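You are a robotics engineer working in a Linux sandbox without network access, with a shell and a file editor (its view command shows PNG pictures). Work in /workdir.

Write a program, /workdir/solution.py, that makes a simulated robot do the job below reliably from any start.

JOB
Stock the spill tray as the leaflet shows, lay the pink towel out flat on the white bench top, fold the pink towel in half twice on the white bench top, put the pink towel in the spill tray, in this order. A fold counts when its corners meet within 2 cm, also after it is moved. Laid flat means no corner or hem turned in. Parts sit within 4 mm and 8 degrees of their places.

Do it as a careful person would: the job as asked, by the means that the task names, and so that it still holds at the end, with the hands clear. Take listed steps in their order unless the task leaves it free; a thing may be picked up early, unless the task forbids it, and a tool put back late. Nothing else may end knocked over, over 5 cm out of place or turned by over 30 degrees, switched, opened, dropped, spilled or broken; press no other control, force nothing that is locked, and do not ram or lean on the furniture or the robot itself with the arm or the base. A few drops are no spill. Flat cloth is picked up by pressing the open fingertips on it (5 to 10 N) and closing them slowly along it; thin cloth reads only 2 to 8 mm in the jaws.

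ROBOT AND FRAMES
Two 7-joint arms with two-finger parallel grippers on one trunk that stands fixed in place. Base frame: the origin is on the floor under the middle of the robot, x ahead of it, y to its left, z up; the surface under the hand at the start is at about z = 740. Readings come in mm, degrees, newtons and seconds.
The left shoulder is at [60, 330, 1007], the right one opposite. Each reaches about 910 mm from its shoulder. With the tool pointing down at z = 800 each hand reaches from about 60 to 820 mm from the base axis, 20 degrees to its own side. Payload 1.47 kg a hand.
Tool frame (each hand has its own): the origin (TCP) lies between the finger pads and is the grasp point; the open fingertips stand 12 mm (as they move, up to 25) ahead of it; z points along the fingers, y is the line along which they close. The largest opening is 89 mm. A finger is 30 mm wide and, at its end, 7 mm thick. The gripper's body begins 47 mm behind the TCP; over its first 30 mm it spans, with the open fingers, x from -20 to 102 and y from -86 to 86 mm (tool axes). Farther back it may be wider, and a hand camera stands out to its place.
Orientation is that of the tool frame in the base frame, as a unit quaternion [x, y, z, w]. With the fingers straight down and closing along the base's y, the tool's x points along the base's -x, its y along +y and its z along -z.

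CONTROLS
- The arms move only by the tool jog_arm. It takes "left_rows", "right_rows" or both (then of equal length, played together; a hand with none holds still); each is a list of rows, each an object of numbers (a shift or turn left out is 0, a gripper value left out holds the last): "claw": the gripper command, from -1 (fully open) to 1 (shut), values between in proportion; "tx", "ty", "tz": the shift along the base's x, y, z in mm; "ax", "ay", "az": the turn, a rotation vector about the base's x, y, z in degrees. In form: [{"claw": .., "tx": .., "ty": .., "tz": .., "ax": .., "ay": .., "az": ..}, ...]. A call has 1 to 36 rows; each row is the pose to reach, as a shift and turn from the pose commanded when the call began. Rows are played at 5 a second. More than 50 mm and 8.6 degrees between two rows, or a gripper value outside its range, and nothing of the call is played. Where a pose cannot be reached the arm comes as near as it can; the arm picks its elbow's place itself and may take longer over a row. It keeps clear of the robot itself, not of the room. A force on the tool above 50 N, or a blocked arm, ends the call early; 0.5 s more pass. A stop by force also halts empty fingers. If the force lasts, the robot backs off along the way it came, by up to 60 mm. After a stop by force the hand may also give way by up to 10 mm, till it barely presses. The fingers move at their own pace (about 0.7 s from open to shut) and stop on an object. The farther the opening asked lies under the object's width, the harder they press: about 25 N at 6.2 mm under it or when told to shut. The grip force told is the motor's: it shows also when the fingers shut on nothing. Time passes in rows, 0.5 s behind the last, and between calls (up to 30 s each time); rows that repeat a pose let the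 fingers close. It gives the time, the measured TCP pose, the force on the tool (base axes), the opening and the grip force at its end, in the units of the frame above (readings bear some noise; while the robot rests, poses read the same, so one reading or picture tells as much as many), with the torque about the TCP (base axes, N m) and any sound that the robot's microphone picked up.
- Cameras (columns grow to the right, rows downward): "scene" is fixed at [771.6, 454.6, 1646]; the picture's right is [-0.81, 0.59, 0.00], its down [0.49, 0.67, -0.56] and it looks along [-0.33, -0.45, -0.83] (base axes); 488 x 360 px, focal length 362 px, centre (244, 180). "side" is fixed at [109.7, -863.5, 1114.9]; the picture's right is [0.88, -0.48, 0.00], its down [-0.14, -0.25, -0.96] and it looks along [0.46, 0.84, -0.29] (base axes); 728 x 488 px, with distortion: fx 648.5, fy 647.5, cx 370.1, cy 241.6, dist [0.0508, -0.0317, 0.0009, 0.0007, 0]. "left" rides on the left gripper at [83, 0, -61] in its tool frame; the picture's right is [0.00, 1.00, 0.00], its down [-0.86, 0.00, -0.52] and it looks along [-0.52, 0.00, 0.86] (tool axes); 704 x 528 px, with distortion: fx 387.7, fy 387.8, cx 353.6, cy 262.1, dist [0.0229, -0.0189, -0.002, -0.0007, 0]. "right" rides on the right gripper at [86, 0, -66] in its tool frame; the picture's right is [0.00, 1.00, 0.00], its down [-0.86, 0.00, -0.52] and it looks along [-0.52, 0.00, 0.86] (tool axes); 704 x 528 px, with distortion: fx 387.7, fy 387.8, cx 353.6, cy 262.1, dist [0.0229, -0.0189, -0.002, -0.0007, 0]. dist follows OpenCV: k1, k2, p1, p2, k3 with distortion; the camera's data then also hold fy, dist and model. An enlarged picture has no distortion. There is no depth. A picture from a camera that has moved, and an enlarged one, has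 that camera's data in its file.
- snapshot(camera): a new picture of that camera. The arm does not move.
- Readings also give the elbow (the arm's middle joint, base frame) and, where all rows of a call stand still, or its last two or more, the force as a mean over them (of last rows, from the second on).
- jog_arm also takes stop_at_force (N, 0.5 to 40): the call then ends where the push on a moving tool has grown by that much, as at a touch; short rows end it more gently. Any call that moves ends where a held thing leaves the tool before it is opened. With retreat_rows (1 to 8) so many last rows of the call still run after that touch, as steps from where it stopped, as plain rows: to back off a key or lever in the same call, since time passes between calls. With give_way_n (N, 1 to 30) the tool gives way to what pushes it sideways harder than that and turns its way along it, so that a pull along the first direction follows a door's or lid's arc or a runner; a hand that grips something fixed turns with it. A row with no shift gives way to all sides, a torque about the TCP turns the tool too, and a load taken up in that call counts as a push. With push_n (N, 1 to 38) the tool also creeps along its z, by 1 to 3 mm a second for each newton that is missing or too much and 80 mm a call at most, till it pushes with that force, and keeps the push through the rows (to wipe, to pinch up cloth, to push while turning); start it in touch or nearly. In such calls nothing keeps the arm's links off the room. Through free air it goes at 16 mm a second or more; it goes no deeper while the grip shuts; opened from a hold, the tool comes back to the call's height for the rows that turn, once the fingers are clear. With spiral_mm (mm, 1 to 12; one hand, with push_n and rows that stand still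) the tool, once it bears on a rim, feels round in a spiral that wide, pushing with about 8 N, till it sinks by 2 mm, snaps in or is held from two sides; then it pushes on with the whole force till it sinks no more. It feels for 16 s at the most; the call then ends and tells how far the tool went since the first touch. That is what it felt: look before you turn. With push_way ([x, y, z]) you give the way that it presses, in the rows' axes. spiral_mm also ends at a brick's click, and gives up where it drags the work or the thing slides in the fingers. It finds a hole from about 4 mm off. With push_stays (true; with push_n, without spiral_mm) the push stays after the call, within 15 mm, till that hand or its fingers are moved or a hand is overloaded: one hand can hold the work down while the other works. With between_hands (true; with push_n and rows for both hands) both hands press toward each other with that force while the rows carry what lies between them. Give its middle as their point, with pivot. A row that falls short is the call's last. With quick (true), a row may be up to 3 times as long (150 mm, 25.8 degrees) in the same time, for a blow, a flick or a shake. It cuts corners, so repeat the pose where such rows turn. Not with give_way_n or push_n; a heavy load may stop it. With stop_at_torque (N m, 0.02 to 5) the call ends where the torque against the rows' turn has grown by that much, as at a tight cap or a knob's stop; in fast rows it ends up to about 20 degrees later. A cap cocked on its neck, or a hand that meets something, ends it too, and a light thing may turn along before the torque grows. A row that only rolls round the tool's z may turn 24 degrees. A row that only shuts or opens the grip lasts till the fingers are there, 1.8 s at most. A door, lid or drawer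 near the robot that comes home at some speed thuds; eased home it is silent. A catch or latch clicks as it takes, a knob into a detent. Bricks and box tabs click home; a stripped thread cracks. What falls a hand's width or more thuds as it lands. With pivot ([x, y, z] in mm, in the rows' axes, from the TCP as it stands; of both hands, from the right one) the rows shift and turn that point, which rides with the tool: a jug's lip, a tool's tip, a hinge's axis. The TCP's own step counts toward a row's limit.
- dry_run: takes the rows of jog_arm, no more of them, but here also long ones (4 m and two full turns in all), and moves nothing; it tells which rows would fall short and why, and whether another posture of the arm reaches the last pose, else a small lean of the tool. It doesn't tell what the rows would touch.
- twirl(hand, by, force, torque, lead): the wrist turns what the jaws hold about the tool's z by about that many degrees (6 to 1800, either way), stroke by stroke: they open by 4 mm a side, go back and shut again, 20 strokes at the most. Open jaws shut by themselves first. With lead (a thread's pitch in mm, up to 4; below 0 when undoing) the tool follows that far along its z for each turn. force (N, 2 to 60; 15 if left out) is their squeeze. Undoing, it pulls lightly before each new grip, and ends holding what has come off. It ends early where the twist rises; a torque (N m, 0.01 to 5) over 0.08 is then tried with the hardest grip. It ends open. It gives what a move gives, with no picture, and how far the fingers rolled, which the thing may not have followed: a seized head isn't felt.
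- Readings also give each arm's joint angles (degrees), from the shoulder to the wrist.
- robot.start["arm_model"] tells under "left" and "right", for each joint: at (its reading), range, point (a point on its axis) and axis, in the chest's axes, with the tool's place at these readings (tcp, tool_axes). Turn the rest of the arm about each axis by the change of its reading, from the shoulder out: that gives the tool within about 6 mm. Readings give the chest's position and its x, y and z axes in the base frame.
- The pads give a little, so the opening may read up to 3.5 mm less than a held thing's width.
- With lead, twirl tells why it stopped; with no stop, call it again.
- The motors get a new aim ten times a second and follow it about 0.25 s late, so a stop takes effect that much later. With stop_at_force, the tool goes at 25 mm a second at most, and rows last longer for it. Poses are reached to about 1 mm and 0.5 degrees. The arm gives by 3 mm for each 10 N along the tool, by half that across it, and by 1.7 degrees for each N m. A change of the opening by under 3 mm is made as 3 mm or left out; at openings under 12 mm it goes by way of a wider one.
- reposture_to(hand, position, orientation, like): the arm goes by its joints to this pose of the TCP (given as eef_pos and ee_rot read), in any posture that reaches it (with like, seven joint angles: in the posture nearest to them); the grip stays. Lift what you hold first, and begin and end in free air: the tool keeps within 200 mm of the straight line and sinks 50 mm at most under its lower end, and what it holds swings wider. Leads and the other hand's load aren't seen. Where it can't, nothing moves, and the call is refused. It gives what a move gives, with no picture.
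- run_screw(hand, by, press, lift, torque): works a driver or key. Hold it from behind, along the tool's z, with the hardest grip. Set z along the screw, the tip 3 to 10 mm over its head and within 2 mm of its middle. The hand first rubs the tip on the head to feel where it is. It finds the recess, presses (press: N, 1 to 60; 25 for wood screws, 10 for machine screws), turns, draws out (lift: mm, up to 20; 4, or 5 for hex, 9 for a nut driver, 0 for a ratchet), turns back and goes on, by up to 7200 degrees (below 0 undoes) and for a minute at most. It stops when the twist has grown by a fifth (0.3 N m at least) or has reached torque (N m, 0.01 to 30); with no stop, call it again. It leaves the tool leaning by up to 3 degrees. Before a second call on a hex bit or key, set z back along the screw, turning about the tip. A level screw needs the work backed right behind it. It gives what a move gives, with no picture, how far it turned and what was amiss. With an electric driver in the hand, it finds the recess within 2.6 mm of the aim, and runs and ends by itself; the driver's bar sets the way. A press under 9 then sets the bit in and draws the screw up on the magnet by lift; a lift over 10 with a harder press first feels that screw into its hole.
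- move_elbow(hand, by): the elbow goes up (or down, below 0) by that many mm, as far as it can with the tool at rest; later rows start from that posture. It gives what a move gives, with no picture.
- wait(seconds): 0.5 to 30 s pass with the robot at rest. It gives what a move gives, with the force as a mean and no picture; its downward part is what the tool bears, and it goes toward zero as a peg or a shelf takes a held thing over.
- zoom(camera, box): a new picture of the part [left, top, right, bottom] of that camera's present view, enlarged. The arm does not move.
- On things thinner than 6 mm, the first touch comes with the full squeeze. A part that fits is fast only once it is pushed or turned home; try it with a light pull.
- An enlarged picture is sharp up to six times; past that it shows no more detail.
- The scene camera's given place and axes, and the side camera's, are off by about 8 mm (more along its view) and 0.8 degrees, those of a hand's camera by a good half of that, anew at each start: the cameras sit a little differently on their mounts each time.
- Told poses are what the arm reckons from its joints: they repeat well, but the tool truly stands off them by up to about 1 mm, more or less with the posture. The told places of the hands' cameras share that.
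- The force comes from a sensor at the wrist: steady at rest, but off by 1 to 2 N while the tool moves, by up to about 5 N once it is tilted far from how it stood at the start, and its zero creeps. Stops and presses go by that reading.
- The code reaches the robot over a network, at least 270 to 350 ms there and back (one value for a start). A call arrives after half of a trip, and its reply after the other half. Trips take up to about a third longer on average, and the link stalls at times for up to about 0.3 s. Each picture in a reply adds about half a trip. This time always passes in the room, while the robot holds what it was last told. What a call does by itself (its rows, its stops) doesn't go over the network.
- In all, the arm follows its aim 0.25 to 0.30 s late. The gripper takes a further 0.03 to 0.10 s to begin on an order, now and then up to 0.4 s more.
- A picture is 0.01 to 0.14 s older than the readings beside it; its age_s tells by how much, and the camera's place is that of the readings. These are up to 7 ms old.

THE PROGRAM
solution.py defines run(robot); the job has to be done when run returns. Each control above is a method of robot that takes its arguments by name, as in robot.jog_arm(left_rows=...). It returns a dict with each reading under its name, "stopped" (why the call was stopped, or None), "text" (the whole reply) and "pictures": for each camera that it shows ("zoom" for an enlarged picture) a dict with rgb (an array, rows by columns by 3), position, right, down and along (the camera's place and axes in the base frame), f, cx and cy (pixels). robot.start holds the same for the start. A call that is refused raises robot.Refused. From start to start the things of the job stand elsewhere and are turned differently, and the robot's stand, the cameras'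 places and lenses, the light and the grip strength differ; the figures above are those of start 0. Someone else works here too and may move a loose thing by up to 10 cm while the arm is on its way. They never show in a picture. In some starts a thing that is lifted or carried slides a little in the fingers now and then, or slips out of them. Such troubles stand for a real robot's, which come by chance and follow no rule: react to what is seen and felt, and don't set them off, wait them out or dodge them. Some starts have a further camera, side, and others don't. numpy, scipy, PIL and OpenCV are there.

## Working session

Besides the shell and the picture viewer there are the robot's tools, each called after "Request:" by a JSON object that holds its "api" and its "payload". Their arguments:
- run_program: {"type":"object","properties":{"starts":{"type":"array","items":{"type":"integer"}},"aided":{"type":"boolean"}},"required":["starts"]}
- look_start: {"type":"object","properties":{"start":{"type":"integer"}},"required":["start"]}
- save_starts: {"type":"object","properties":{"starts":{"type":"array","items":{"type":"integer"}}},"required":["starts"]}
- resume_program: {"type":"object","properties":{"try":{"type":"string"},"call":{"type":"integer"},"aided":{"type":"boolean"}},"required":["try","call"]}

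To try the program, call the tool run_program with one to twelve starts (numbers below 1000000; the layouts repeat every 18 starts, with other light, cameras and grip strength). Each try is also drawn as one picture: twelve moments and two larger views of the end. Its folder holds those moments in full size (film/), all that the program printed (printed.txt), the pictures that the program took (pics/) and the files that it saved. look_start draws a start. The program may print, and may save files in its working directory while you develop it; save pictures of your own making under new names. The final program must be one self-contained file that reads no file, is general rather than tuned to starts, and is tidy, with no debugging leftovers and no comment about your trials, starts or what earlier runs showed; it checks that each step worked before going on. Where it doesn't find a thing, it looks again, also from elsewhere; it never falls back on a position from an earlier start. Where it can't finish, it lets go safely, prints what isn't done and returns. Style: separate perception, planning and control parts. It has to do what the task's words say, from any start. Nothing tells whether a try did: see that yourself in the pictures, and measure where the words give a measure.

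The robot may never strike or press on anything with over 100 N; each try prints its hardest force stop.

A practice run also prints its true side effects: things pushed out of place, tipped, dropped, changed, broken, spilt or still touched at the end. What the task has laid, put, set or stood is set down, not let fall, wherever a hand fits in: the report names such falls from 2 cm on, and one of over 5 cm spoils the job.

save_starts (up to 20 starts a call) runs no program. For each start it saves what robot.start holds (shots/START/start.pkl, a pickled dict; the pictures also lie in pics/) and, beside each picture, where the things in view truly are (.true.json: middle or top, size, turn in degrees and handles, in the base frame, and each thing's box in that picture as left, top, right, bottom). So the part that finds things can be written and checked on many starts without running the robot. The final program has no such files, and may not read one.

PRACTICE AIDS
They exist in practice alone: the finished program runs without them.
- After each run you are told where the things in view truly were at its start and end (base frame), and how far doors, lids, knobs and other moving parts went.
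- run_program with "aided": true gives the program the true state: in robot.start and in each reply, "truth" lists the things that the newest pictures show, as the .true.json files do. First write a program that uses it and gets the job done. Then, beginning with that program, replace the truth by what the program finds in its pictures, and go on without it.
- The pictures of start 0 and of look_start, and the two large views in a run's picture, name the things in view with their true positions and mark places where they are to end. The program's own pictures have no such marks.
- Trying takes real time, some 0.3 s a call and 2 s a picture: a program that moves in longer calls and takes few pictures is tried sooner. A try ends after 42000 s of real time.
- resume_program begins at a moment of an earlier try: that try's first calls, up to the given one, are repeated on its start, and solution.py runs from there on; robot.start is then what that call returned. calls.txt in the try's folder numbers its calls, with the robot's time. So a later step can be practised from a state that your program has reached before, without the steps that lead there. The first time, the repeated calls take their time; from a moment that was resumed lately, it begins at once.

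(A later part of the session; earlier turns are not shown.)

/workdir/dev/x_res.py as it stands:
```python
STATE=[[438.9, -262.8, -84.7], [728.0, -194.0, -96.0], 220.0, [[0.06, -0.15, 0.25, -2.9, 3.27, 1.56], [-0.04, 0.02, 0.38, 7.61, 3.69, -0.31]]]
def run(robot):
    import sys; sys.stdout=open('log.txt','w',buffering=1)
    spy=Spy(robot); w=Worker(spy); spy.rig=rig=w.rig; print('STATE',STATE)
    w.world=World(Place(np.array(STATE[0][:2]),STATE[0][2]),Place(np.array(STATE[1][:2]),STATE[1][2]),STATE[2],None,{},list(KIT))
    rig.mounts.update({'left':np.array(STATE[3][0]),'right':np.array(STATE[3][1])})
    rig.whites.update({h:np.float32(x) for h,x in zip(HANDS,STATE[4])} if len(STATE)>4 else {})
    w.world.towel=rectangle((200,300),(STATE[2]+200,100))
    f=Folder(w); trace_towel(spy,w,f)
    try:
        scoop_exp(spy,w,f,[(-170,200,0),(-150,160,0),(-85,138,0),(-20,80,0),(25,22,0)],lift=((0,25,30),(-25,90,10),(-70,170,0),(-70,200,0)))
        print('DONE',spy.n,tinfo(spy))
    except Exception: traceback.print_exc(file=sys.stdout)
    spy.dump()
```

```bash
cd /workdir && cat src/r_towel.py
```

```text
# ======================================================================================
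# The job: the towel
# ======================================================================================

EMPTY_READING = 2.0
TAUT_FORCE = 0.7
MOST_GOES = 30


class Mishap(Exception):
    """The towel was not as expected, or was missed or lost."""


class TowelHands:
    """Looking at the towel, and taking, moving and letting go of it."""

    def __init__(self, worker):
        self.worker, self.rig, self.world = worker, worker.rig, worker.world

    def observe(self, folds=0):
        """The whole towel, seen from above."""
        for attempt in range(8):
            if self.world.towel is None:
                self.search()
            box = cv2.boxPoints(cv2.minAreaRect(self.world.towel.astype(np.float32)))
            level = (self.world.levels_at(box.mean(0)) + [BENCH_Z])[0]
            middle = at_height(box.mean(0), level)
            hand = "left" if middle[1] > -110 else "right"
            easy = middle_yaw(hand, middle)
            yaw = easy + wrap(bearing(min(box[1] - box[0], box[2] - box[1], key=norm)) - easy, 180)
            pose = viewing(hand, middle, 430 + 25 * (attempt // 2), yaw + 30 * (attempt // 3), slant=24)
            cloth = spot_cloth(self.worker.look_from_above(hand, pose), 2 ** folds * TOWEL_LAYER, level)
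            self.world.towel = cloth and hull_of(cloth.outline)
            if cloth and cloth.is_whole and (norm(cloth.middle - middle[:2]) < 70 or attempt > 1):
                return cloth
        raise Trouble("the towel could not be seen as a whole")

    def search(self):
        for hand in HANDS:
            cloths = [cloth for cloth in map(spot_cloth, self.worker.sweep(hand)) if cloth and cloth.cover > 0.12]
            if cloths:
                self.world.towel = hull_of(max(cloths, key=lambda cloth: cloth.cover).outline)
                return
        raise Trouble("the towel was not found")

    def holding(self):
        return [hand for hand in HANDS if EMPTY_READING < self.rig.opening(hand) < 24]

    def approach(self, poses):
        """Bring these hands over their poses, open; the other one stays out of the way."""
        for hand in HANDS:
            if hand not in poses:
                self.worker.park(hand)
        for hand, pose in poses.items():
            self.worker.swing_over(hand, pose)
        if self.rig.follow({hand: [pose.shifted(LOOK_BACK * UP)] for hand, pose in poses.items()},
                           openings=dict.fromkeys(poses, FULL_OPENING)):
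            raise Mishap

    def take(self, cloth, poses, pinch):
        """Pinch the towel, if it still lies as it was seen. Returns how far from there each hand found it."""
        self.approach(poses)
        shifts = {}
        for hand, pose in poses.items():
            near = spot_cloth(self.rig.look(hand), pinch.layers * TOWEL_LAYER)
            shifts[hand] = near and near.shift_from(cloth, pose.pos[:2])
            if shifts[hand] is None:
                raise Mishap
        self.pinch({hand: pose.shifted(shifts[hand]) for hand, pose in poses.items()}, pinch)
        return shifts

    def pinch(self, poses, pinch):
        """Press the open fingertips on the cloth and close them slowly along it."""
        openings = [pinch.opening] * 10 + list(np.arange(pinch.opening - 4, 11.9, -4)) + [0.0] * 4
        self.rig.follow({hand: [pose.shifted((20 + 2 * pinch.layers) * UP)] for hand, pose in poses.items()},
                        speed=150, openings=dict.fromkeys(poses, pinch.opening))
        self.rig.press(poses, openings, pinch.push)
        if any(self.rig.opening(hand) < pinch.least for hand in poses):
            self.release(poses, pinch.opening)
            raise Mishap

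    def carry(self, paths, speed=120.0):
        if self.rig.follow(paths, speed) or any(self.rig.opening(hand) < EMPTY_READING for hand in paths):
            raise Mishap

    def release(self, hands, opening, onward=(0.0, 0.0)):
        """Open the fingers slowly, and lift them off the towel."""
        self.rig.open_slowly(hands, opening)
        self.leave(hands, onward)

    def smooth_down(self, hands, opening, push):
        """Let go with the fingertips lightly on the cloth, so that they smooth out the pleat of the pinch."""
        self.rig.press(hands, [0.0] * 3 + list(np.linspace(self.rig.opening(hands[0]) + 9, opening, 10)), push)
        self.leave(hands)

    def leave(self, hands, onward=(0.0, 0.0)):
        self.rig.follow({hand: [drawn_in(hand, self.rig.pose(hand).shifted([*onward, z])) for z in (40, 110)]
                         for hand in hands}, speed=100)

    def stretch(self, room, hold, span):
        """Draw the hands apart till the hanging towel is taut between them. Returns their distance."""
        def pull():
            return (self.rig.force("right")[1] - self.rig.force("left")[1]) / 2

        slack = pull()
        while pull() - slack < TAUT_FORCE and span < 440:
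            span += 9.0
            self.carry(hold.paths([hanging(room, span)] * 3))
        return span - max(pull() - slack - 1.0, 0.0) / 0.35

    def trail(self, room, hand):
        """Hang the towel from one hand and draw it out on the bench; the other hand lets go."""
        self.rig.grip({OTHER[hand]: FULL_OPENING})
        self.worker.park(OTHER[hand])
        path = trailing(room, hand, self.rig.pose(hand))
        self.world.towel = hull_of([pose.pos[:2] + aside for pose in path[-4:] for aside in ([-60, 0], [60, 0])])
        for pose in path:
            if self.rig.opening(hand) > EMPTY_READING:
                self.rig.move(hand, pose, speed=130)
        self.release([hand], TIP_PINCH.opening)


class Folder:
    """Takes the towel through its steps, going back to spreading it whenever its shape is not as it should be."""

    def __init__(self, worker):
        self.worker, self.rig, self.world = worker, worker.rig, worker.world
        self.hands = TowelHands(worker)
        self.folds = None
        self.fold_ways = [None, None]
        self.shunned = []
        self.covers = []

    def finish(self):
        for _ in range(MOST_GOES):
            cloth = self.hands.observe(self.folds or 0)
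            if self.folds is None or not cloth.has_folds(self.folds):
                self.folds = 0 if cloth.has_folds(0) else None
            if self.folds == 2:
                self.world.tray = self.worker.find_tray()
                if outside_by(self.world.well, cloth.outline).max() < 6:
                    return
            room = Room(self.world)
            try:
                step = {0: self.fold, 1: self.fold, 2: self.put_in_tray}.get(self.folds)
                if step is None or not step(room, cloth):
                    self.spread(room, cloth)
            except Mishap:
                self.recover(room)
        raise Trouble("the towel would not lie as it should")

    def recover(self, room):
        holding = self.hands.holding()
        if holding:
            self.hands.trail(room, holding[0])

    def spread(self, room, cloth):
        """Hang the towel taut between two tips and draw it out; where that gets nowhere, shake it out by one spot."""
        stuck = len(self.covers) > 1 and cloth.cover < 0.75 and cloth.cover < max(self.covers[-2:]) + 0.03
        hold = None if stuck else choose_hold(room, cloth, self.shunned)
        self.covers.append(cloth.cover)
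        if hold is None:
            return self.shake_out(room, cloth, stuck)
        self.shunned = [pose.pos[:2] for pose in hold.pinches.values()]
        self.hands.take(cloth, hold.pinches, TIP_PINCH)
        lines = hold.lifting(room)
        self.hands.carry(hold.paths(lines), 150)
        there, drawing = laying(room, hold, self.hands.stretch(room, hold, lines[-1].span))
        self.hands.carry(hold.paths(there), 100)
        self.world.towel = hull_of([line.spot(hand)[:2] for line in (there[-1], drawing[-1]) for hand in HANDS])
        self.hands.carry(hold.paths(drawing))
        self.shunned = [self.rig.pose(hand).pos[:2] for hand in HANDS]
        self.rig.follow({hand: [self.rig.pose(hand).at_z(LAY_Z - 3)] for hand in HANDS}, speed=60)
        self.hands.smooth_down(HANDS, 62.0, 2.5)

    def shake_out(self, room, cloth, top_only):
        pinch, inset = (TOP_PINCH, 50.0) if top_only else (TIP_PINCH, TIP_INSET)
        choice = choose_spot(room, cloth, self.shunned, pinch, inset)
        if choice is None:
            raise Trouble("no hand can get at the towel")
        hand, pose = choice
        self.shunned = [pose.pos[:2]]
        self.hands.approach({hand: pose})
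        self.hands.pinch({hand: pose}, pinch)
        self.covers = []
        self.hands.trail(room, hand)

    def fold(self, room, cloth):
        """Make the next fold. False if the towel does not lie where that can be done."""
        fold = (FIRST_FOLD, SECOND_FOLD)[self.folds]
        plan = second_fold(room, cloth, self.fold_ways[0]) if self.folds else first_fold(room, cloth)
        if plan is None:
            return False
        paths, way = plan
        shifts = self.hands.take(cloth, {hand: path[0] for hand, path in paths.items()}, fold.pinch)
        self.hands.carry({hand: [pose.shifted(shifts[hand]) for pose in path[1:]] for hand, path in paths.items()})
        self.hands.release(paths, fold.release, fold.onward * way)
        self.fold_ways[self.folds] = way
        self.folds += 1
        self.covers = []
        return True

    def put_in_tray(self, room, cloth):
        """Lift the folded towel by its loose end and lay it in the tray's well. False if it does not lie for that."""
        plan = into_tray(room, cloth, *self.fold_ways)
        if plan is None:
            return False
        pose, up, onward = plan
        shift = self.hands.take(cloth, {"right": pose}, PILE_PINCH)["right"]
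        self.hands.carry({"right": [waypoint.shifted(shift) for waypoint in up] + onward}, 100)
        self.world.towel = self.world.well
        self.hands.smooth_down(["right"], PILE_PINCH.opening, 4.0)
        return True
```

```bash
cd /workdir && cat dev/x_carry.py | tail -120; cat dev/res.sh; cat dev/x_towel.py dev/x_all.py dev/x_spy.py
```

```text
def leant(pose,way,along,side,z,lean,roll=0):
    p=replace(pose,lean=lean*way+roll*across(way)); anchor=pose.pos-28*UP+at_height(along*way+side*across(way),z)
    return replace(p,pos=anchor-28*p.axes[:,2])
def carry_exp(spy,w,f,lay,lift=((0,0,25,8),(-12,0,70,24),(-35,0,130,30),(-35,0,180,30)),aside=-10,inset=26,opening=80,twist=0,finish=None,left=(),right=()):
    rig=w.rig; H=f.hands; way=np.array([0.,-1]); f.fold_ways=[np.array([1.,0]),way]; w.world.towel=rectangle((130,190),(470,52)); pinch=replace(PILE_PINCH,opening=opening)
    cloth=H.observe(2); corners=cloth.side_facing(way); way=unit(corners[0]+corners[1]-corners[2]-corners[3])
    spot=cloth.edge_near((corners[0]+corners[1])/2,way)-inset*way+aside*across(way)
    pose=Pose(at_height(spot,pinch.z),wound('right',spot,bearing(-way)+twist))
    H.take(cloth,{'right':pose},pinch); u=way
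    rig.reposture('left',aiming('left',np.array([490.,370,880]),np.array([500.,60,830]),0,12))
    def st(tag,cams):
        for c in cams: rig.look(c)
        c=corners_(spy); c=c[np.argsort(c[:,2])]; A=np.array([u,across(u)]).T; an=rig.pose('right').to_base([0,0,28.])
        print('  [%d]'%spy.n,tag,rig.opening('right'),rig.force('right')[2],'top',spy.T['pink towel']['top_z'],'corners',np.c_[(c[:,:2]-an[:2])@A,c[:,2]-743].round().astype(int).tolist())
    H.carry({'right':[leant(pose,way,*p) for p in lift]},100)
    u=np.array([1.,0]); goal=Pose(at_height([590,40],pinch.z),pose.yaw+90); todo=[]
    for k,p in enumerate(lay):
        todo.append(leant(goal,u,*p)); cams=['left']*(k in left)+['right']*(k in right)
        if cams or k==len(lay)-1: H.carry({'right':todo},100); todo=[]; st(str(p),cams)
    (finish or (lambda:H.smooth_down(['right'],opening,4.)))(); st('left',['left','right'])
    w.world.towel=rectangle((190,130),(520,40)); f.fold_ways[1]=u; H.observe(2)
corners_=corners
def tray_exp(spy,w,f,stops,flip=False):
    rig=w.rig; H=f.hands; way=np.array([0.,-1]); f.fold_ways=[np.array([1.,0]),way]; w.world.towel=rectangle((130,190),(470,52))
    cloth=H.observe(2); pose,up,on=into_tray(Room(w.world),cloth,*f.fold_ways)
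    u=unit((on[-1].pos-on[-4].pos)[:2]); T=heading(w.world.tray.yaw); u=T*np.sign(T@u)
    sh=H.take(cloth,{'right':pose},PILE_PINCH)['right']
    rig.reposture('left',aiming('left',np.array([330.,130,900]),np.array([400.,-270,830]),0,12))
    def st(tag):
        rig.look('left'); snap(rig,rig.pose('right').pos-[0,0,55],105,('scene',))
        c=corners(spy); c=c[np.argsort(c[:,2])]; A=np.array([u,across(u)]).T; an=rig.pose('right').to_base([0,0,28.])
        print('  [%d]'%spy.n,tag,rig.opening('right'),rig.force('right')[2],'top',spy.T['pink towel']['top_z'],'corners',np.c_[(c[:,:2]-an[:2])@A,c[:,2]-747].round().astype(int).tolist())
    path=[p.shifted(sh) for p in up]+on; n=len(path)-len(PILE_LAY); last=0
    for k in stops:
        H.carry({'right':path[last:n+k+1]},100); last=n+k+1; st(str(PILE_LAY[k]))
    w.world.towel=w.world.well; H.smooth_down(['right'],PILE_PINCH.opening,4.); H.observe(2)
def spine_exp(spy,w,f,lay,lift=((0,0,25,10),(-15,0,70,35),(-30,0,130,55)),aside=0,inset=58,opening=80,push=3.,left=(),end=-1,shift=0.5,press=9.):
    rig=w.rig; H=f.hands; way=np.array([0.,-1]); f.fold_ways=[np.array([1.,0]),way]; w.world.towel=rectangle((130,190),(470,52)); pinch=replace(PILE_PINCH,opening=opening,push=press,least=7)
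    cloth=H.observe(2); corners=cloth.side_facing(end*way); way=unit(corners[0]+corners[1]-corners[2]-corners[3])
    spot=cloth.edge_near((corners[0]+corners[1])/2,way)-inset*way+aside*np.array([1.,0])
    pose=Pose(at_height(spot,pinch.z),wound('right',spot,bearing(way)+90*end+(180 if end>0 else 0)))
    H.take(cloth,{'right':pose},pinch); u=way
    def st(tag,cams):
        for c in cams: rig.look(c)
        c=corners_(spy); c=c[np.argsort(c[:,2])]; A=np.array([u,across(u)]).T; an=rig.pose('right').to_base([0,0,28.])
        print('  [%d]'%spy.n,tag,rig.opening('right'),rig.force('right')[2],'top',spy.T['pink towel']['top_z'],'corners',np.c_[(c[:,:2]-an[:2])@A,c[:,2]-743].round().astype(int).tolist())
    st('pinched',['right'])
    H.carry({'right':[leant(pose,way,*p) for p in lift]},100)
    rig.reposture('left',aiming('left',np.array([490.,400,880]),np.array([500.,60,810]),0,12))
    u=np.array([1.,0]); goal=Pose(at_height([560,40],pinch.z),pose.yaw+wrap(-bearing(way))); todo=[]
    for k,p in enumerate(lay):
        todo.append(leant(goal,u,*p)); cams=['left']*(k in left)
        if cams or k==len(lay)-1: H.carry({'right':todo},100); todo=[]; st(str(p),cams)
    o0=rig.opening('right'); os_=[o0-8]*3+list(np.linspace(o0+8,opening,10))
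    rig.call('jog_arm',right_rows=[{'claw':claw_for(o),'tx':float(shift*max(o-o0,0))} for o in os_],**({'push_n':push} if push else {}))
    H.leave(['right']); st('left',['left'])
    w.world.towel=rectangle((190,130),(520,40)); f.fold_ways[1]=end*u; H.observe(2)
def tray2(spy,w,f,lay,lift=((0,0,25,8),(-12,0,70,24),(-35,0,130,30),(-35,0,180,30)),aside=-4,inset=26,opening=76,goal_aside=-8,finish=None,right=()):
    rig=w.rig; H=f.hands; way=np.array([0.,-1]); f.fold_ways=[np.array([1.,0]),way]; w.world.towel=rectangle((130,190),(470,52)); pinch=replace(PILE_PINCH,opening=opening)
    cloth=H.observe(2); corners=cloth.side_facing(way); way=unit(corners[0]+corners[1]-corners[2]-corners[3])
    spot=cloth.edge_near((corners[0]+corners[1])/2,way)-inset*way+aside*across(way)
    pose=Pose(at_height(spot,pinch.z),wound('right',spot,bearing(-way)))
    H.take(cloth,{'right':pose},pinch); u=heading(w.world.tray.yaw)
    def st(tag,cams):
        for c in cams: rig.look(c)
        c=corners_(spy); c=c[np.argsort(c[:,2])]; A=np.array([u,across(u)]).T; an=rig.pose('right').to_base([0,0,28.])
        print('  [%d]'%spy.n,tag,rig.opening('right'),rig.force('right')[2],'top',spy.T['pink towel']['top_z'],'corners',np.c_[(c[:,:2]-an[:2])@A,c[:,2]-747].round().astype(int).tolist())
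    xy=w.world.tray.to_base(np.array(WELL_CENTRE))+64*u+goal_aside*across(u)
    goal=Pose(at_height(xy,pinch.z+4),pose.yaw+wrap(bearing(u)-bearing(way))); todo=[leant(pose,way,*p) for p in lift]
    for k,p in enumerate(lay):
        todo.append(leant(goal,u,*p[:5]))
        if k in right or len(p)>5 or k==len(lay)-1 or len(lay[k+1])>5:
            rig.follow({'right':todo},100 if k<4 else 55,openings={'right':p[5] if len(p)>5 else None}); todo=[]
            if k in right: st(str(p),['right'])
    (finish or (lambda:H.smooth_down(['right'],opening,4.)))()
    w.world.towel=w.world.well; H.observe(2)
def jaw(yaw,u,P,o,lean):
    """pose whose lower pad's tip is at P; lean>0 swings the fingers toward the body (-u)"""
    p=Pose(np.zeros(3),yaw,-lean*u); fv=p.axes[:,2]; n=at_height(-u*np.cos(np.radians(lean)),np.sin(np.radians(lean)))
    return replace(p,pos=np.array(P,float)-fingertip_lead(o)*fv+o/2*n)
def scoop(spy,w,hand,edge,u,yaw,d=14,phi=38,o0=62,level=BENCH_Z,st=None):
    rig=w.rig; z=level+1+7*np.sin(np.radians(phi)); P=lambda a,up=0:at_height(edge-a*u,z+up)
    w.park(OTHER[hand]); w.swing_over(hand,jaw(yaw,u,P(-15,60),o0,phi))
    rig.move(hand,jaw(yaw,u,P(-15,60),o0,phi),opening=o0); rig.move(hand,jaw(yaw,u,P(-15),o0,phi),jaw(yaw,u,P(d),o0,phi),speed=40); st('under',[hand])
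    s=rig.pose(hand); os_=list(np.arange(o0-4,11,-4))+[10,10]
    rows=[rig.row(s,jaw(yaw,u,P(d,0.5),o,phi),o if o>10 else 0) for o in os_ for _ in range(2)]
    rig.call('jog_arm',**{hand+'_rows':rows}); st('closed',[hand]); return P(d)
def scoop_exp(spy,w,f,lay,lift=((0,25,30),(-25,90,5),(-70,170,-25),(-70,200,-30)),hand='left',**k):
    rig=w.rig; H=f.hands; way=np.array([0.,-1]); f.fold_ways=[np.array([1.,0]),way]; w.world.towel=rectangle((130,190),(470,52))
    cloth=H.observe(2); c=cloth.side_facing(-way); u=unit(c[0]+c[1]-c[2]-c[3]); edge=cloth.edge_near((c[0]+c[1])/2,u); yaw=wound(hand,edge,bearing(u)+90)
    def st(tag,cams):
        for c in cams: rig.look(c)
        c=corners_(spy); c=c[np.argsort(c[:,2])]; A=np.array([u,across(u)]).T; an=rig.pose(hand).to_base([0,0,25.])
        print('  [%d]'%spy.n,tag,rig.opening(hand),rig.force(hand)[2],'top',spy.T['pink towel']['top_z'],'corners',np.c_[(c[:,:2]-an[:2])@A,c[:,2]-743].round().astype(int).tolist())
    P=scoop(spy,w,hand,edge,u,yaw,st=st,**k); at=lambda P,a,z,l:jaw(yaw,u,P+at_height(a*u,z),10,l)
    rig.follow({hand:[at(P,*p) for p in lift]},80); st('up',[hand])
    rig.reposture('right',aiming('right',np.array([200.,-130,900]),np.array([470.,70,800]),0,22)); st('up',['right'])
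    for p in lay: rig.follow({hand:[at(P,*p)]},80); st(str(p),['right'])
    rig.open_slowly([hand],45); st('open',['right']); rig.move(hand,rig.pose(hand).shifted([*(25*u),15]),speed=60); H.leave([hand],20*u); st('left',['right']); H.observe(2)
#!/bin/bash
# res.sh run "python lines to run with spy,w,rig,f"  -> builds a program that resumes with that run's known state
cd /workdir
{ echo "STATE=$(grep -h '^STATE' runs/$1/log.txt | head -1 | cut -c7-)"
cat <<'PY'
def run(robot):
    import sys; sys.stdout=open('log.txt','w',buffering=1)
    spy=Spy(robot); w=Worker(spy); spy.rig=rig=w.rig; print('STATE',STATE)
    w.world=World(Place(np.array(STATE[0][:2]),STATE[0][2]),Place(np.array(STATE[1][:2]),STATE[1][2]),STATE[2],None,{},list(KIT))
    rig.mounts.update({'left':np.array(STATE[3][0]),'right':np.array(STATE[3][1])})
    rig.whites.update({h:np.float32(x) for h,x in zip(HANDS,STATE[4])} if len(STATE)>4 else {})
    w.world.towel=rectangle((200,300),(STATE[2]+200,100))
    f=Folder(w); trace_towel(spy,w,f)
    try:
PY
echo "${2:-f.finish()}" | sed 's/^/        /'
cat <<'PY'
        print('DONE',spy.n,tinfo(spy))
    except Exception: traceback.print_exc(file=sys.stdout)
    spy.dump()
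PY
} > dev/x_res.py
dev/build.sh dev/x_spy.py dev/x_towel.py dev/x_carry.py dev/x_res.py
def corners(spy): return np.array(spy.T['pink towel']['own_corners']) if 'pink towel' in spy.T else np.zeros((4,3))
def tinfo(spy):
    t=spy.T.get('pink towel')
    if not t: return ''
    c=corners(spy); d=np.linalg.norm(c[:,None,:2]-c[None,:,:2],axis=2)
    return 'open %.2f top %d z%s d01,12,23,30,02,13 %s'%(t['lies_open'],t['top_z'],(c[:,2]-743).astype(int).tolist(),[int(d[a,b]) for a,b in((0,1),(1,2),(2,3),(3,0),(0,2),(1,3))])
def rel(spy,way):
    c=corners(spy); c=c[np.argsort(c[:,2])]; A=np.array([way,across(way)]).T
    if np.ptp(c[:,:2]@A,axis=0).max()<90: return ' REL %s'%((c[1:,:2]-c[0,:2])@A).round().astype(int).tolist()
    lo,hi=c[:2],c[2:]; lo=lo[np.argsort(lo[:,1])]; hi=hi[np.argsort(hi[:,1])]; A[:,1]*=np.sign(A[1,1])
    return ' REL %s'%((hi-lo)[:,:2]@A).round().astype(int).tolist()
def which(spy,xy):
    d=np.linalg.norm(corners(spy)[:,:2]-xy[:2],axis=1); return '%d@%d'%(d.argmin(),d.min())
def trace_towel(spy,w,f):
    H=f.hands; G=f.finish.__func__.__globals__
    inwell=lambda r:outside_by(w.world.well,r.middle)[0]<0
    def obs(r,folds=0,*a):
        c=r.corners(); sides=np.linalg.norm(np.roll(c,-1,0)-c,axis=1)
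        return 'f%d cover %.2f mid %s ang %d sides %s mis %s dbt %s | %s'%(folds,r.cover,r.middle.astype(int),wrap(bearing(c[1]-c[0])-90,180),sides.round().astype(int),np.array(r.misfit(TOWEL_SHAPES[folds][0])).round().astype(int),np.sort([t.doubt for t in r.tips()])[:4].max(initial=0).round(1),tinfo(spy)+(rel(spy,f.fold_ways[folds-1] if not inwell(r) else heading(w.world.tray.yaw)*np.sign(heading(w.world.tray.yaw)@(corners(spy).mean(0)[:2]-r.middle)))+(' well %.0f %s'%(outside_by(w.world.well,r.outline).max(),(w.world.tray.to_local(r.middle)-WELL_CENTRE).round()) if inwell(r) else '') if folds else ''))
    trace(spy,H,'observe',obs)
    g=H.take
    def take(cloth,poses,pinch):
        tags={h:which(spy,p.pos) for h,p in poses.items()}
        try: r=g(cloth,poses,pinch)
        except Mishap: print('  [%d] take FAILED'%spy.n,tags,{h:w.rig.pose(h).pos.round() for h in poses}); raise
        print('  [%d] take'%spy.n,tags,{h[0]:(r[h].astype(int).tolist(),w.rig.opening(h)) for h in poses}); return r
    H.take=take
    p0=w.rig.press
    def press(hands,*a):
        p0(hands,*a)
        if min(w.rig.opening(h) for h in hands)<3 or len(hands)==1: print('  [%d] press'%spy.n,{h[0]:(w.rig.opening(h),w.rig.pose(h).pos[2],w.rig.force(h)[2]) for h in hands})
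    w.rig.press=press
    trace(spy,G,'laying',lambda r,room,hold,span:('span',round(span),'side',hold.side,'way',r[0][-1].way,'drag',round(norm((r[0][-1].middle-r[1][-1].middle)[:2])),'end',r[1][-1].middle[:2].round()))
    trace(spy,f,'shake_out',lambda r,*a:a[-1]); trace(spy,f,'recover',lambda r,*a:'')
    c0=H.carry
    def carry(paths,*a):
        try: c0(paths,*a)
        except Mishap: print('  [%d] carry LOST'%spy.n,{h[0]:(w.rig.opening(h),w.rig.pose(h).pos.round(),p[-1].pos.round()) for h,p in paths.items()}); raise
    H.carry=carry
def do_towel(spy,w):
    f=Folder(w); trace_towel(spy,w,f)
    f.finish(); print('DONE',spy.n,tinfo(spy))
def snap(rig,point,half=110,cams=('side','scene')):
    for cam in cams:
        if cam not in FIXED:
            try: FIXED[cam]=View(rig.robot._r.snapshot(camera=cam)['pictures'][cam],np.ones(3))
            except Exception: FIXED[cam]=None
        v=FIXED[cam]
        if v is None: continue
        px=v.project(np.array(point,float)); r=half/v.pixel_size(point); h,w_=v.rgb.shape[:2]
        box=[max(px[0]-r*1.3,0),max(px[1]-r,0),min(px[0]+r*1.3,w_),min(px[1]+r,h)]
        if box[2]-box[0]>10 and box[3]-box[1]>10: rig.call('zoom',camera=cam,box=[int(b) for b in box]); return
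FIXED={}
def run(robot):
    import sys; sys.stdout=open('log.txt','w',buffering=1)
    spy=Spy(robot); w=Worker(spy); spy.rig=w.rig
    try:
        do_stock(spy,w); print('TOWEL from',spy.n); do_towel(spy,w)
        for h in HANDS: w.park(h)
    except Exception: traceback.print_exc(file=sys.stdout)
    spy.dump()

import pickle, time, traceback
np.set_printoptions(suppress=True, linewidth=200, precision=1)
class Spy:
    """Development wrapper: keeps the truth and the pictures."""
    def __init__(self, robot):
        self._r=robot; self.start=robot.start; self.Refused=robot.Refused; self.T={}; self.n=0; self.data=[]; self.reading=robot.start; self.rig=None; self.real={}; self.t0=time.time()
        self._note(robot.start)
    def _note(self,r):
        for t in r.get('truth',[]):
            if 'centre' in t: self.T[t['name']]=t
    def __getattr__(self,name):
        def f(**k):
            t0=time.time(); r=getattr(self._r,name)(**k); self.n+=1; self._note(r); self.real[name]=self.real.get(name,0)+time.time()-t0
            if 'left_eef_pos' in r: self.reading=r
            if r.get('stopped'): print('  [%d] stopped: %s'%(self.n,r['stopped'][:90]))
            for c,p in r.get('pictures',{}).items():
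                cam=k.get('camera',c)
                self.data.append(dict(tag=str(self.n),cam=cam,pic=p,truth=r.get('truth',[]),white=None if self.rig is None else self.rig.whites.get(cam),mount=None if self.rig is None or cam not in HANDS else self.rig.mounts[cam].copy(),reading={a:b for a,b in self.reading.items() if a not in('pictures','truth','text')}))
            return r
        return f
    def dump(self): print('REAL',round(time.time()-self.t0),{k:round(v) for k,v in self.real.items()},len(self.data),'pics'); pickle.dump(self.data,open('data.pkl','wb'))
    def err(self,name,place,period=360):
        t=self.T.get(name)
        return None if t is None or place is None else '%s %.1f z%d tilt%d'%((place.xy-t['centre'][:2]).round(1),wrap(place.yaw-t['yaw'],period),t['foot_top_z'][0],t['tilt'])
    def ferr(self,item,f):
        t=self.T.get(item.name)
        return None if t is None or f is None else '%s %.1f %s | z%d tilt%d'%((item_middle(item,f)-t['centre']).round(1),0 if item.is_round else wrap(f.yaw-t['yaw'],90),'up' if f.is_upright else 'LYING %d'%f.yaw,t['foot_top_z'][0],t['tilt'])
def trace(spy,obj,name,show=lambda r,*a,**k:r):
    f=getattr(obj,name) if not isinstance(obj,dict) else obj[name]
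    def g(*a,**k):
        r=f(*a,**k); print('  [%d t%d] %s'%(spy.n,spy.reading['time'],name),show(r,*a,**k)); return r
    if isinstance(obj,dict): obj[name]=g
    else: setattr(obj,name,g)
def trace_stock(spy,w,st):
    def inh(it):
        t=spy.T.get(it.name); return t and ((w.rig.pose('right').to_local(t['centre'])-[0,0,it.grip_height-it.height/2]).round(1),t['tilt'])
    trace(spy,st,'measure',lambda r,h,it:(h,it.name[:8],spy.ferr(it,r)))
    trace(spy,st,'search',lambda r,it:spy.ferr(it,w.world.loose.get(it)))
    trace(spy,st,'take',lambda r,it,g,fp:(g.hand,r is not None,'lean',round(norm(g.pose.lean)),fp))
    trace(spy,st,'relay',lambda r,it,g:spy.ferr(it,w.world.loose.get(it)))
    trace(spy,st,'as_held',lambda r,it,g:((r.held.pos-g.held.pos).round(1),'true',inh(it)))
    trace(spy,st,'insert',lambda r,it,g:(r,(w.rig.pose('right').pos-pocket_pose(w.world,it).pos).round(1)))
    trace(spy,st.seat.__func__.__globals__,'refine_tray',lambda r,*a:spy.err('spill tray',r))
    trace(spy,st.seat.__func__.__globals__,'fit_tray',lambda r,*a,**k:round(float(r[2]),2))
    trace(spy,st,'make_room')
    f=w.rig.follow
    def follow(paths,*a,**k):
        r=f(paths,*a,**k)
        if r==FELL_SHORT: print('  [%d] FELL SHORT'%spy.n,{h:(w.rig.pose(h).pos.round(),p[-1].pos.round(),round(p[-1].yaw),w.rig.reading[h+'_joint angles']) for h,p in paths.items()},[b for a,b in w.rig.reading.items() if 'reach' in a])
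        return r
    w.rig.follow=follow
def do_stock(spy,w):
    st=Stocker(w); trace_stock(spy,w,st)
    w.survey()
    print('mounts',{h:w.rig.mounts[h].round(2).tolist() for h in HANDS},'tray',spy.err('spill tray',w.world.tray),'leaf',spy.err('leaflet',w.world.leaflet),w.world.front_x,w.rig.reading['time'])
    for it,p in w.world.loose.items(): print('  ',it.name,spy.ferr(it,p))
    for it in KIT:
        st.stock(it); print('STOCKED',it.name,spy.ferr(it,w.world.pocket(it)),w.rig.reading['time'],spy.n)
    print('STATE',[[*map(float,p.xy.round(1)),round(float(p.yaw),1)] for p in (w.world.tray,w.world.leaflet)]+[w.world.front_x,[w.rig.mounts[h].round(2).tolist() for h in HANDS],[[round(float(x),3) for x in w.rig.whites[h]] for h in HANDS]])
```

```bash
cd /workdir && cat src/a_geometry.py src/b_things.py
```

```text
"""Stock the spill tray, spread the pink towel, fold it twice and put it in the tray.

Parts: geometry, perception, planning, control, and the job that ties them together.
Units are mm, degrees and newtons, in the robot's base frame.
"""
import itertools
from dataclasses import dataclass, field, replace

import cv2
import numpy as np
from scipy import ndimage
from scipy.optimize import least_squares
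from scipy.spatial import ConvexHull, cKDTree
from scipy.spatial.transform import Rotation

# ======================================================================================
# Geometry
# ======================================================================================

BENCH_Z = 740.0
HANDS = ("left", "right")
SIDE = {"left": 1.0, "right": -1.0}
OTHER = {"left": "right", "right": "left"}
FINGERS_DOWN = np.diag([-1.0, 1.0, -1.0])
UP = np.array([0.0, 0.0, 1.0])


class Trouble(Exception):
    """A step could not be done."""


def heading(degrees):
    return np.array([np.cos(np.radians(degrees)), np.sin(np.radians(degrees))])


def bearing(vector):
    return float(np.degrees(np.arctan2(vector[1], vector[0])))


def wrap(angle, period=360.0):
    return (angle + period / 2) % period - period / 2


def norm(vector):
    return float(np.linalg.norm(vector))


def unit(vector):
    return np.asarray(vector, float) / max(norm(vector), 1e-9)


def across(vector):
    return np.array([-vector[1], vector[0]])


def turn2(degrees):
    c, s = heading(degrees)
    return np.array([[c, -s], [s, c]])


def turn3(rotvec_degrees):
    return Rotation.from_rotvec(np.radians(rotvec_degrees)).as_matrix()


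def turn_onto(first, second):
    """The smallest turn that takes one direction onto another."""
    axis = np.cross(first, second)
    return turn3(unit(axis) * np.degrees(np.arctan2(norm(axis), first @ second)))


def at_height(xy, z):
    """Plane points, one or many, raised to the height z."""
    xy = np.asarray(xy, float)[..., :2]
    return np.concatenate([xy, np.broadcast_to(np.asarray(z, float)[..., None], xy.shape[:-1] + (1,))], -1)


def rectangle(size, centre=(0.0, 0.0)):
    return np.array([[-1, -1], [1, -1], [1, 1], [-1, 1]]) * np.asarray(size, float) / 2 + centre


def circle(diameter, centre=(0.0, 0.0), count=32):
    return heading(np.arange(count) * 360.0 / count).T * diameter / 2 + centre


def outside_by(polygon, points):
    """Signed distance of plane points from a convex, anticlockwise polygon (below 0 inside)."""
    points = np.atleast_2d(points)[:, :2]
    edges = np.roll(polygon, -1, 0) - polygon
    offsets = points[:, None] - polygon[None]
    share = np.clip((offsets * edges).sum(-1) / np.maximum((edges ** 2).sum(-1), 1e-9), 0, 1)
    distance = np.linalg.norm(offsets - share[..., None] * edges, axis=-1).min(1)
    inside = (edges[:, 0] * offsets[..., 1] - edges[:, 1] * offsets[..., 0] >= 0).all(1)
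    return np.where(inside, -distance, distance)


@dataclass(frozen=True)
class Place:
    """Where a thing stands on the bench."""
    xy: np.ndarray
    yaw: float = 0.0

    def to_base(self, local):
        local = np.asarray(local, float)
        return np.concatenate([local[..., :2] @ turn2(self.yaw).T + self.xy, local[..., 2:]], -1)

    def to_local(self, points):
        points = np.asarray(points, float)
        return np.concatenate([(points[..., :2] - self.xy) @ turn2(self.yaw), points[..., 2:]], -1)


class Rigid:
    """Something with a place, pos, and its own axes, the columns of axes."""

    def to_base(self, local):
        return np.asarray(local, float) @ self.axes.T + self.pos

    def to_local(self, points):
        return (np.asarray(points, float) - self.pos) @ self.axes

    def relative(self, frame):
        return Frame(self.to_local(frame.pos), self.axes.T @ frame.axes)

    def carrying(self, frame):
        return Frame(self.to_base(frame.pos), self.axes @ frame.axes)


@dataclass(frozen=True)
class Frame(Rigid):
    """An item's pose, in the base frame or a hand's: pos is its foot, and its z runs to its top."""
    pos: np.ndarray
    axes: np.ndarray

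    @property
    def is_upright(self):
        return self.axes[2, 2] > 0.9

    @property
    def yaw(self):
        return bearing(self.axes[:, 0 if self.is_upright else 2])


@dataclass(frozen=True)
class Pose(Rigid):
    """A hand's pose.

    yaw is the way its camera faces, counted without wrapping as the wrist winds up; lean is
    the level direction that the fingers are swung toward, its length being the angle.
    """
    pos: np.ndarray
    yaw: float
    lean: np.ndarray = field(default_factory=lambda: np.zeros(2))

    @property
    def axes(self):
        return turn3([self.lean[1], -self.lean[0], 0.0]) @ turn3(self.yaw * UP) @ FINGERS_DOWN

    @staticmethod
    def from_axes(pos, axes, near_yaw):
        fingers = axes[:, 2]
        lean = unit(fingers[:2]) * np.degrees(np.arctan2(norm(fingers[:2]), -fingers[2]))
        yaw = bearing(-(turn3([-lean[1], lean[0], 0.0]) @ axes)[:, 0])
        return Pose(np.array(pos, float), near_yaw + wrap(yaw - near_yaw), lean)

    def shifted(self, shift):
        return replace(self, pos=self.pos + np.append(shift, [0.0] * (3 - len(shift))))

    def at_z(self, z):
        return replace(self, pos=at_height(self.pos, z))

    def toward(self, other, share):
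        return Pose(self.pos + share * (other.pos - self.pos), self.yaw + share * (other.yaw - self.yaw),
                    self.lean + share * (other.lean - self.lean))


def turn_between(first, second):
    return float(np.hypot(second.yaw - first.yaw, norm(second.lean - first.lean)))


class View:
    """A picture with its camera's model. white is how that camera sees white, and mount is its error:
    a turn and a shift in its own axes."""

    def __init__(self, picture, white, mount=None, hand_pose=None, opening=None):
        self.rgb = np.ascontiguousarray(picture["rgb"], np.uint8)
        self.white, self.hand_pose, self.opening = white, hand_pose, opening
        self.told_axes = Rotation.from_matrix(
            np.array([picture["right"], picture["down"], picture["along"]], float).T).as_matrix()
        self.told_position = np.array(picture["position"], float)
        self.matrix = np.array([[picture["f"], 0, picture["cx"] - 0.5],
                                [0, picture.get("fy", picture["f"]), picture["cy"] - 0.5], [0, 0, 1.0]])
        self.distortion = np.array(picture.get("dist", np.zeros(5)), float)
        self.set_mount(np.zeros(6) if mount is None else mount)

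    def set_mount(self, mount):
        self.mount = np.array(mount, float)
        self.axes = self.told_axes @ turn3(mount[:3])
        self.position = self.told_position + self.told_axes @ mount[3:]

    def project(self, points):
        """Pixels of base points; points behind or far beside the camera land far outside the picture."""
        local = (np.asarray(points, float) - self.position) @ self.axes
        depth = np.maximum(local[..., 2], 1e-3)
        x, y = np.clip(local[..., 0] / depth, -20, 20), np.clip(local[..., 1] / depth, -20, 20)
        k1, k2, p1, p2, k3 = self.distortion
        r2 = np.minimum(x * x + y * y, 2.0)
        radial = 1 + r2 * (k1 + r2 * (k2 + r2 * k3))
        u = x * radial + 2 * p1 * x * y + p2 * (r2 + 2 * x * x)
        v = y * radial + 2 * p2 * x * y + p1 * (r2 + 2 * y * y)
        return np.stack([u, v], -1) * np.diag(self.matrix)[:2] + self.matrix[:2, 2]

    def rays(self, pixels):
        pixels = np.asarray(pixels, float)
        flat = cv2.undistortPoints(pixels.reshape(-1, 1, 2), self.matrix, self.distortion).reshape(pixels.shape)
        return at_height(flat, 1.0) @ self.axes.T

    def on_level(self, pixels, z):
        """Where the rays through these pixels meet the height z."""
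        rays = self.rays(pixels)
        return self.position + rays * ((z - self.position[2]) / np.minimum(rays[..., 2:], -1e-6))

    def shows(self, pixels, margin=2.0):
        rows, columns = self.rgb.shape[:2]
        return ((pixels[..., 0] >= margin) & (pixels[..., 0] <= columns - 1 - margin)
                & (pixels[..., 1] >= margin) & (pixels[..., 1] <= rows - 1 - margin))

    def pixel_size(self, point):
        """Millimetres that one pixel covers at this point."""
        return float((np.asarray(point) - self.position) @ self.axes[:, 2]) / self.matrix[0, 0]


def sample(image, pixels):
    """Image values between pixels, for an array of pixel places of shape (a, b, 2)."""
    return cv2.remap(image, pixels.astype(np.float32), None, cv2.INTER_LINEAR, borderMode=cv2.BORDER_CONSTANT)


# ======================================================================================
# The things of the job
# ======================================================================================

@dataclass(frozen=True)
class Tint:
    hue: float
    spread: float
    least_saturation: float


YELLOW = Tint(46, 9, 0.42)
PINK = Tint(345, 13, 0.19)


@dataclass(frozen=True)
class Item:
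    """A part of the kit: a cylinder (one size) or a box (two), and its pocket along the tray's rack.

    Its mark tells its top end: a height, and the HSV channel that is lower there than at the mirrored height.
    """
    name: str
    tint: Tint
    size: tuple
    height: float
    pocket_x: float
    grip_height: float
    mark: tuple
    tinted_size: tuple
    tinted_from: float = 0.0

    @property
    def is_round(self):
        return len(self.size) == 1

    @property
    def radius(self):
        return self.size[0] / 2 if self.is_round else norm(self.size) / 2


def cross_section(size, centre=(0.0, 0.0)):
    return circle(size[0], centre) if len(size) == 1 else rectangle(size, centre)


# In the order of the leaflet's steps.
KIT = (
    Item("disinfectant bottle", Tint(3, 8, 0.45), (40,), 112, -96.0, 70, (104, 2), (24,), 96),
    Item("absorbent shaker", Tint(127, 27, 0.22), (48,), 90, -41.0, 64, (83, 2), (48.6,)),
    Item("glove pack", Tint(275, 28, 0.22), (28, 46), 85, 8.5, 62, (64, 1), (28, 46)),
    Item("waste bag roll", Tint(23, 9, 0.42), (32,), 95, 51.0, 66, (66, 1), (32,)),
    Item("wipe pack", Tint(220, 14, 0.33), (36, 36), 75, 97.0, 58, (55, 1), (36, 36)),
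)

NECK = 12.0

TOWEL_LONG, TOWEL_SHORT, TOWEL_LAYER = 376.0, 276.0, 6.0

TRAY_SIZE = (250.0, 270.0)
TRAY_TOP = BENCH_Z + 32.0
TRAY_FLOOR = BENCH_Z + 4.0
POCKET_Y = 98.5
POCKET_PLAY = 3.0
WELL_CENTRE = (0.0, -34.5)
WELL_SIZE = (240.0, 191.0)


def pocket_outline(item):
    return cross_section([side + POCKET_PLAY for side in item.size], (item.pocket_x, POCKET_Y))


LEAFLET_FOOT = (420.0, 193.0)
LEAFLET_BOARD = 300.0
LEAFLET_SLOPE = 62.0
LEAFLET_PICTURES = [(along, up) for along in (-152.0, -51.0, 50.0, 151.0) for up in (55.0, 186.0)]


def on_leaflet(spots):
    """Points of the leaflet's board, given along it and up it, in the leaflet's own frame."""
    spots = np.asarray(spots, float)
    run, rise = heading(LEAFLET_SLOPE)
    return np.stack([spots[:, 0], spots[:, 1] * run - LEAFLET_FOOT[1] / 2, BENCH_Z + spots[:, 1] * rise], -1)


def leaflet_solid():
    board = on_leaflet(rectangle((LEAFLET_FOOT[0], LEAFLET_BOARD), (0, LEAFLET_BOARD / 2)))
    return np.vstack([board, at_height(rectangle(LEAFLET_FOOT), BENCH_Z)])


def prism(outline, low, high):
    return np.vstack([at_height(outline, low), at_height(outline, high)])


def item_body(item):
    """The corners of an item below its neck, in its own frame."""
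    return prism(cross_section(item.size), 0.0, item.tinted_from - NECK if item.tinted_from else item.height)


def item_solid(item, tinted=False):
    """The corners of an item, or of its coloured part, in its own frame."""
    coloured = prism(cross_section(item.tinted_size), item.tinted_from, item.height)
    return coloured if tinted or not item.tinted_from else np.vstack([item_body(item), coloured])


def item_middle(item, frame):
    return frame.to_base(item.height / 2 * UP)


def resting(item, xy, axes, level=BENCH_Z):
    """The item turned to these axes, with its middle over xy and its lowest point at that level."""
    lowest = (item_solid(item) @ axes[2]).min()
    return Frame(at_height(xy - item.height / 2 * axes[:2, 2], level - lowest), axes)


def tray_solid(tray, grow=0.0):
    return tray.to_base(prism(rectangle(np.add(TRAY_SIZE, 2 * grow)), BENCH_Z, TRAY_TOP))


def tray_parts(tray):
    """The tray's rack and walls as convex solids."""
    width, depth = TRAY_SIZE
    rack = depth / 2 - WELL_CENTRE[1] - WELL_SIZE[1] / 2
    sides = [rectangle((width, rack), (0, (depth - rack) / 2)), rectangle((width, 5), (0, 2.5 - depth / 2)),
             rectangle((5, depth), (width / 2 - 2.5, 0)), rectangle((5, depth), (2.5 - width / 2, 0))]
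    return [tray.to_base(prism(side, BENCH_Z, TRAY_TOP)) for side in sides]


def fingertip_lead(opening):
    """How far the fingertips stand ahead of the TCP; they advance as the fingers close."""
    return float(np.interp(opening, [0, 20, 40, 60, 75, 89], [25, 24.7, 23, 19.8, 16.3, 12]))


def finger_solids(opening):
    """The pads and knuckles of both fingers, as convex solids in the tool frame."""
    half, lead = opening / 2, fingertip_lead(opening)
    parts = [((-15, 15), (half, half + 7), (lead - 62, lead)), ((-8, 8), (half + 7, half + 15), (lead - 62, lead - 7)),
             ((-17, 17), (half + 3, half + 36), (-80, lead - 43)), ((-17, 17), (0, 86), (-85, -62))]
    return [np.array(list(itertools.product(*part)), float) * [1, side, 1] for part in parts for side in (-1, 1)]
```

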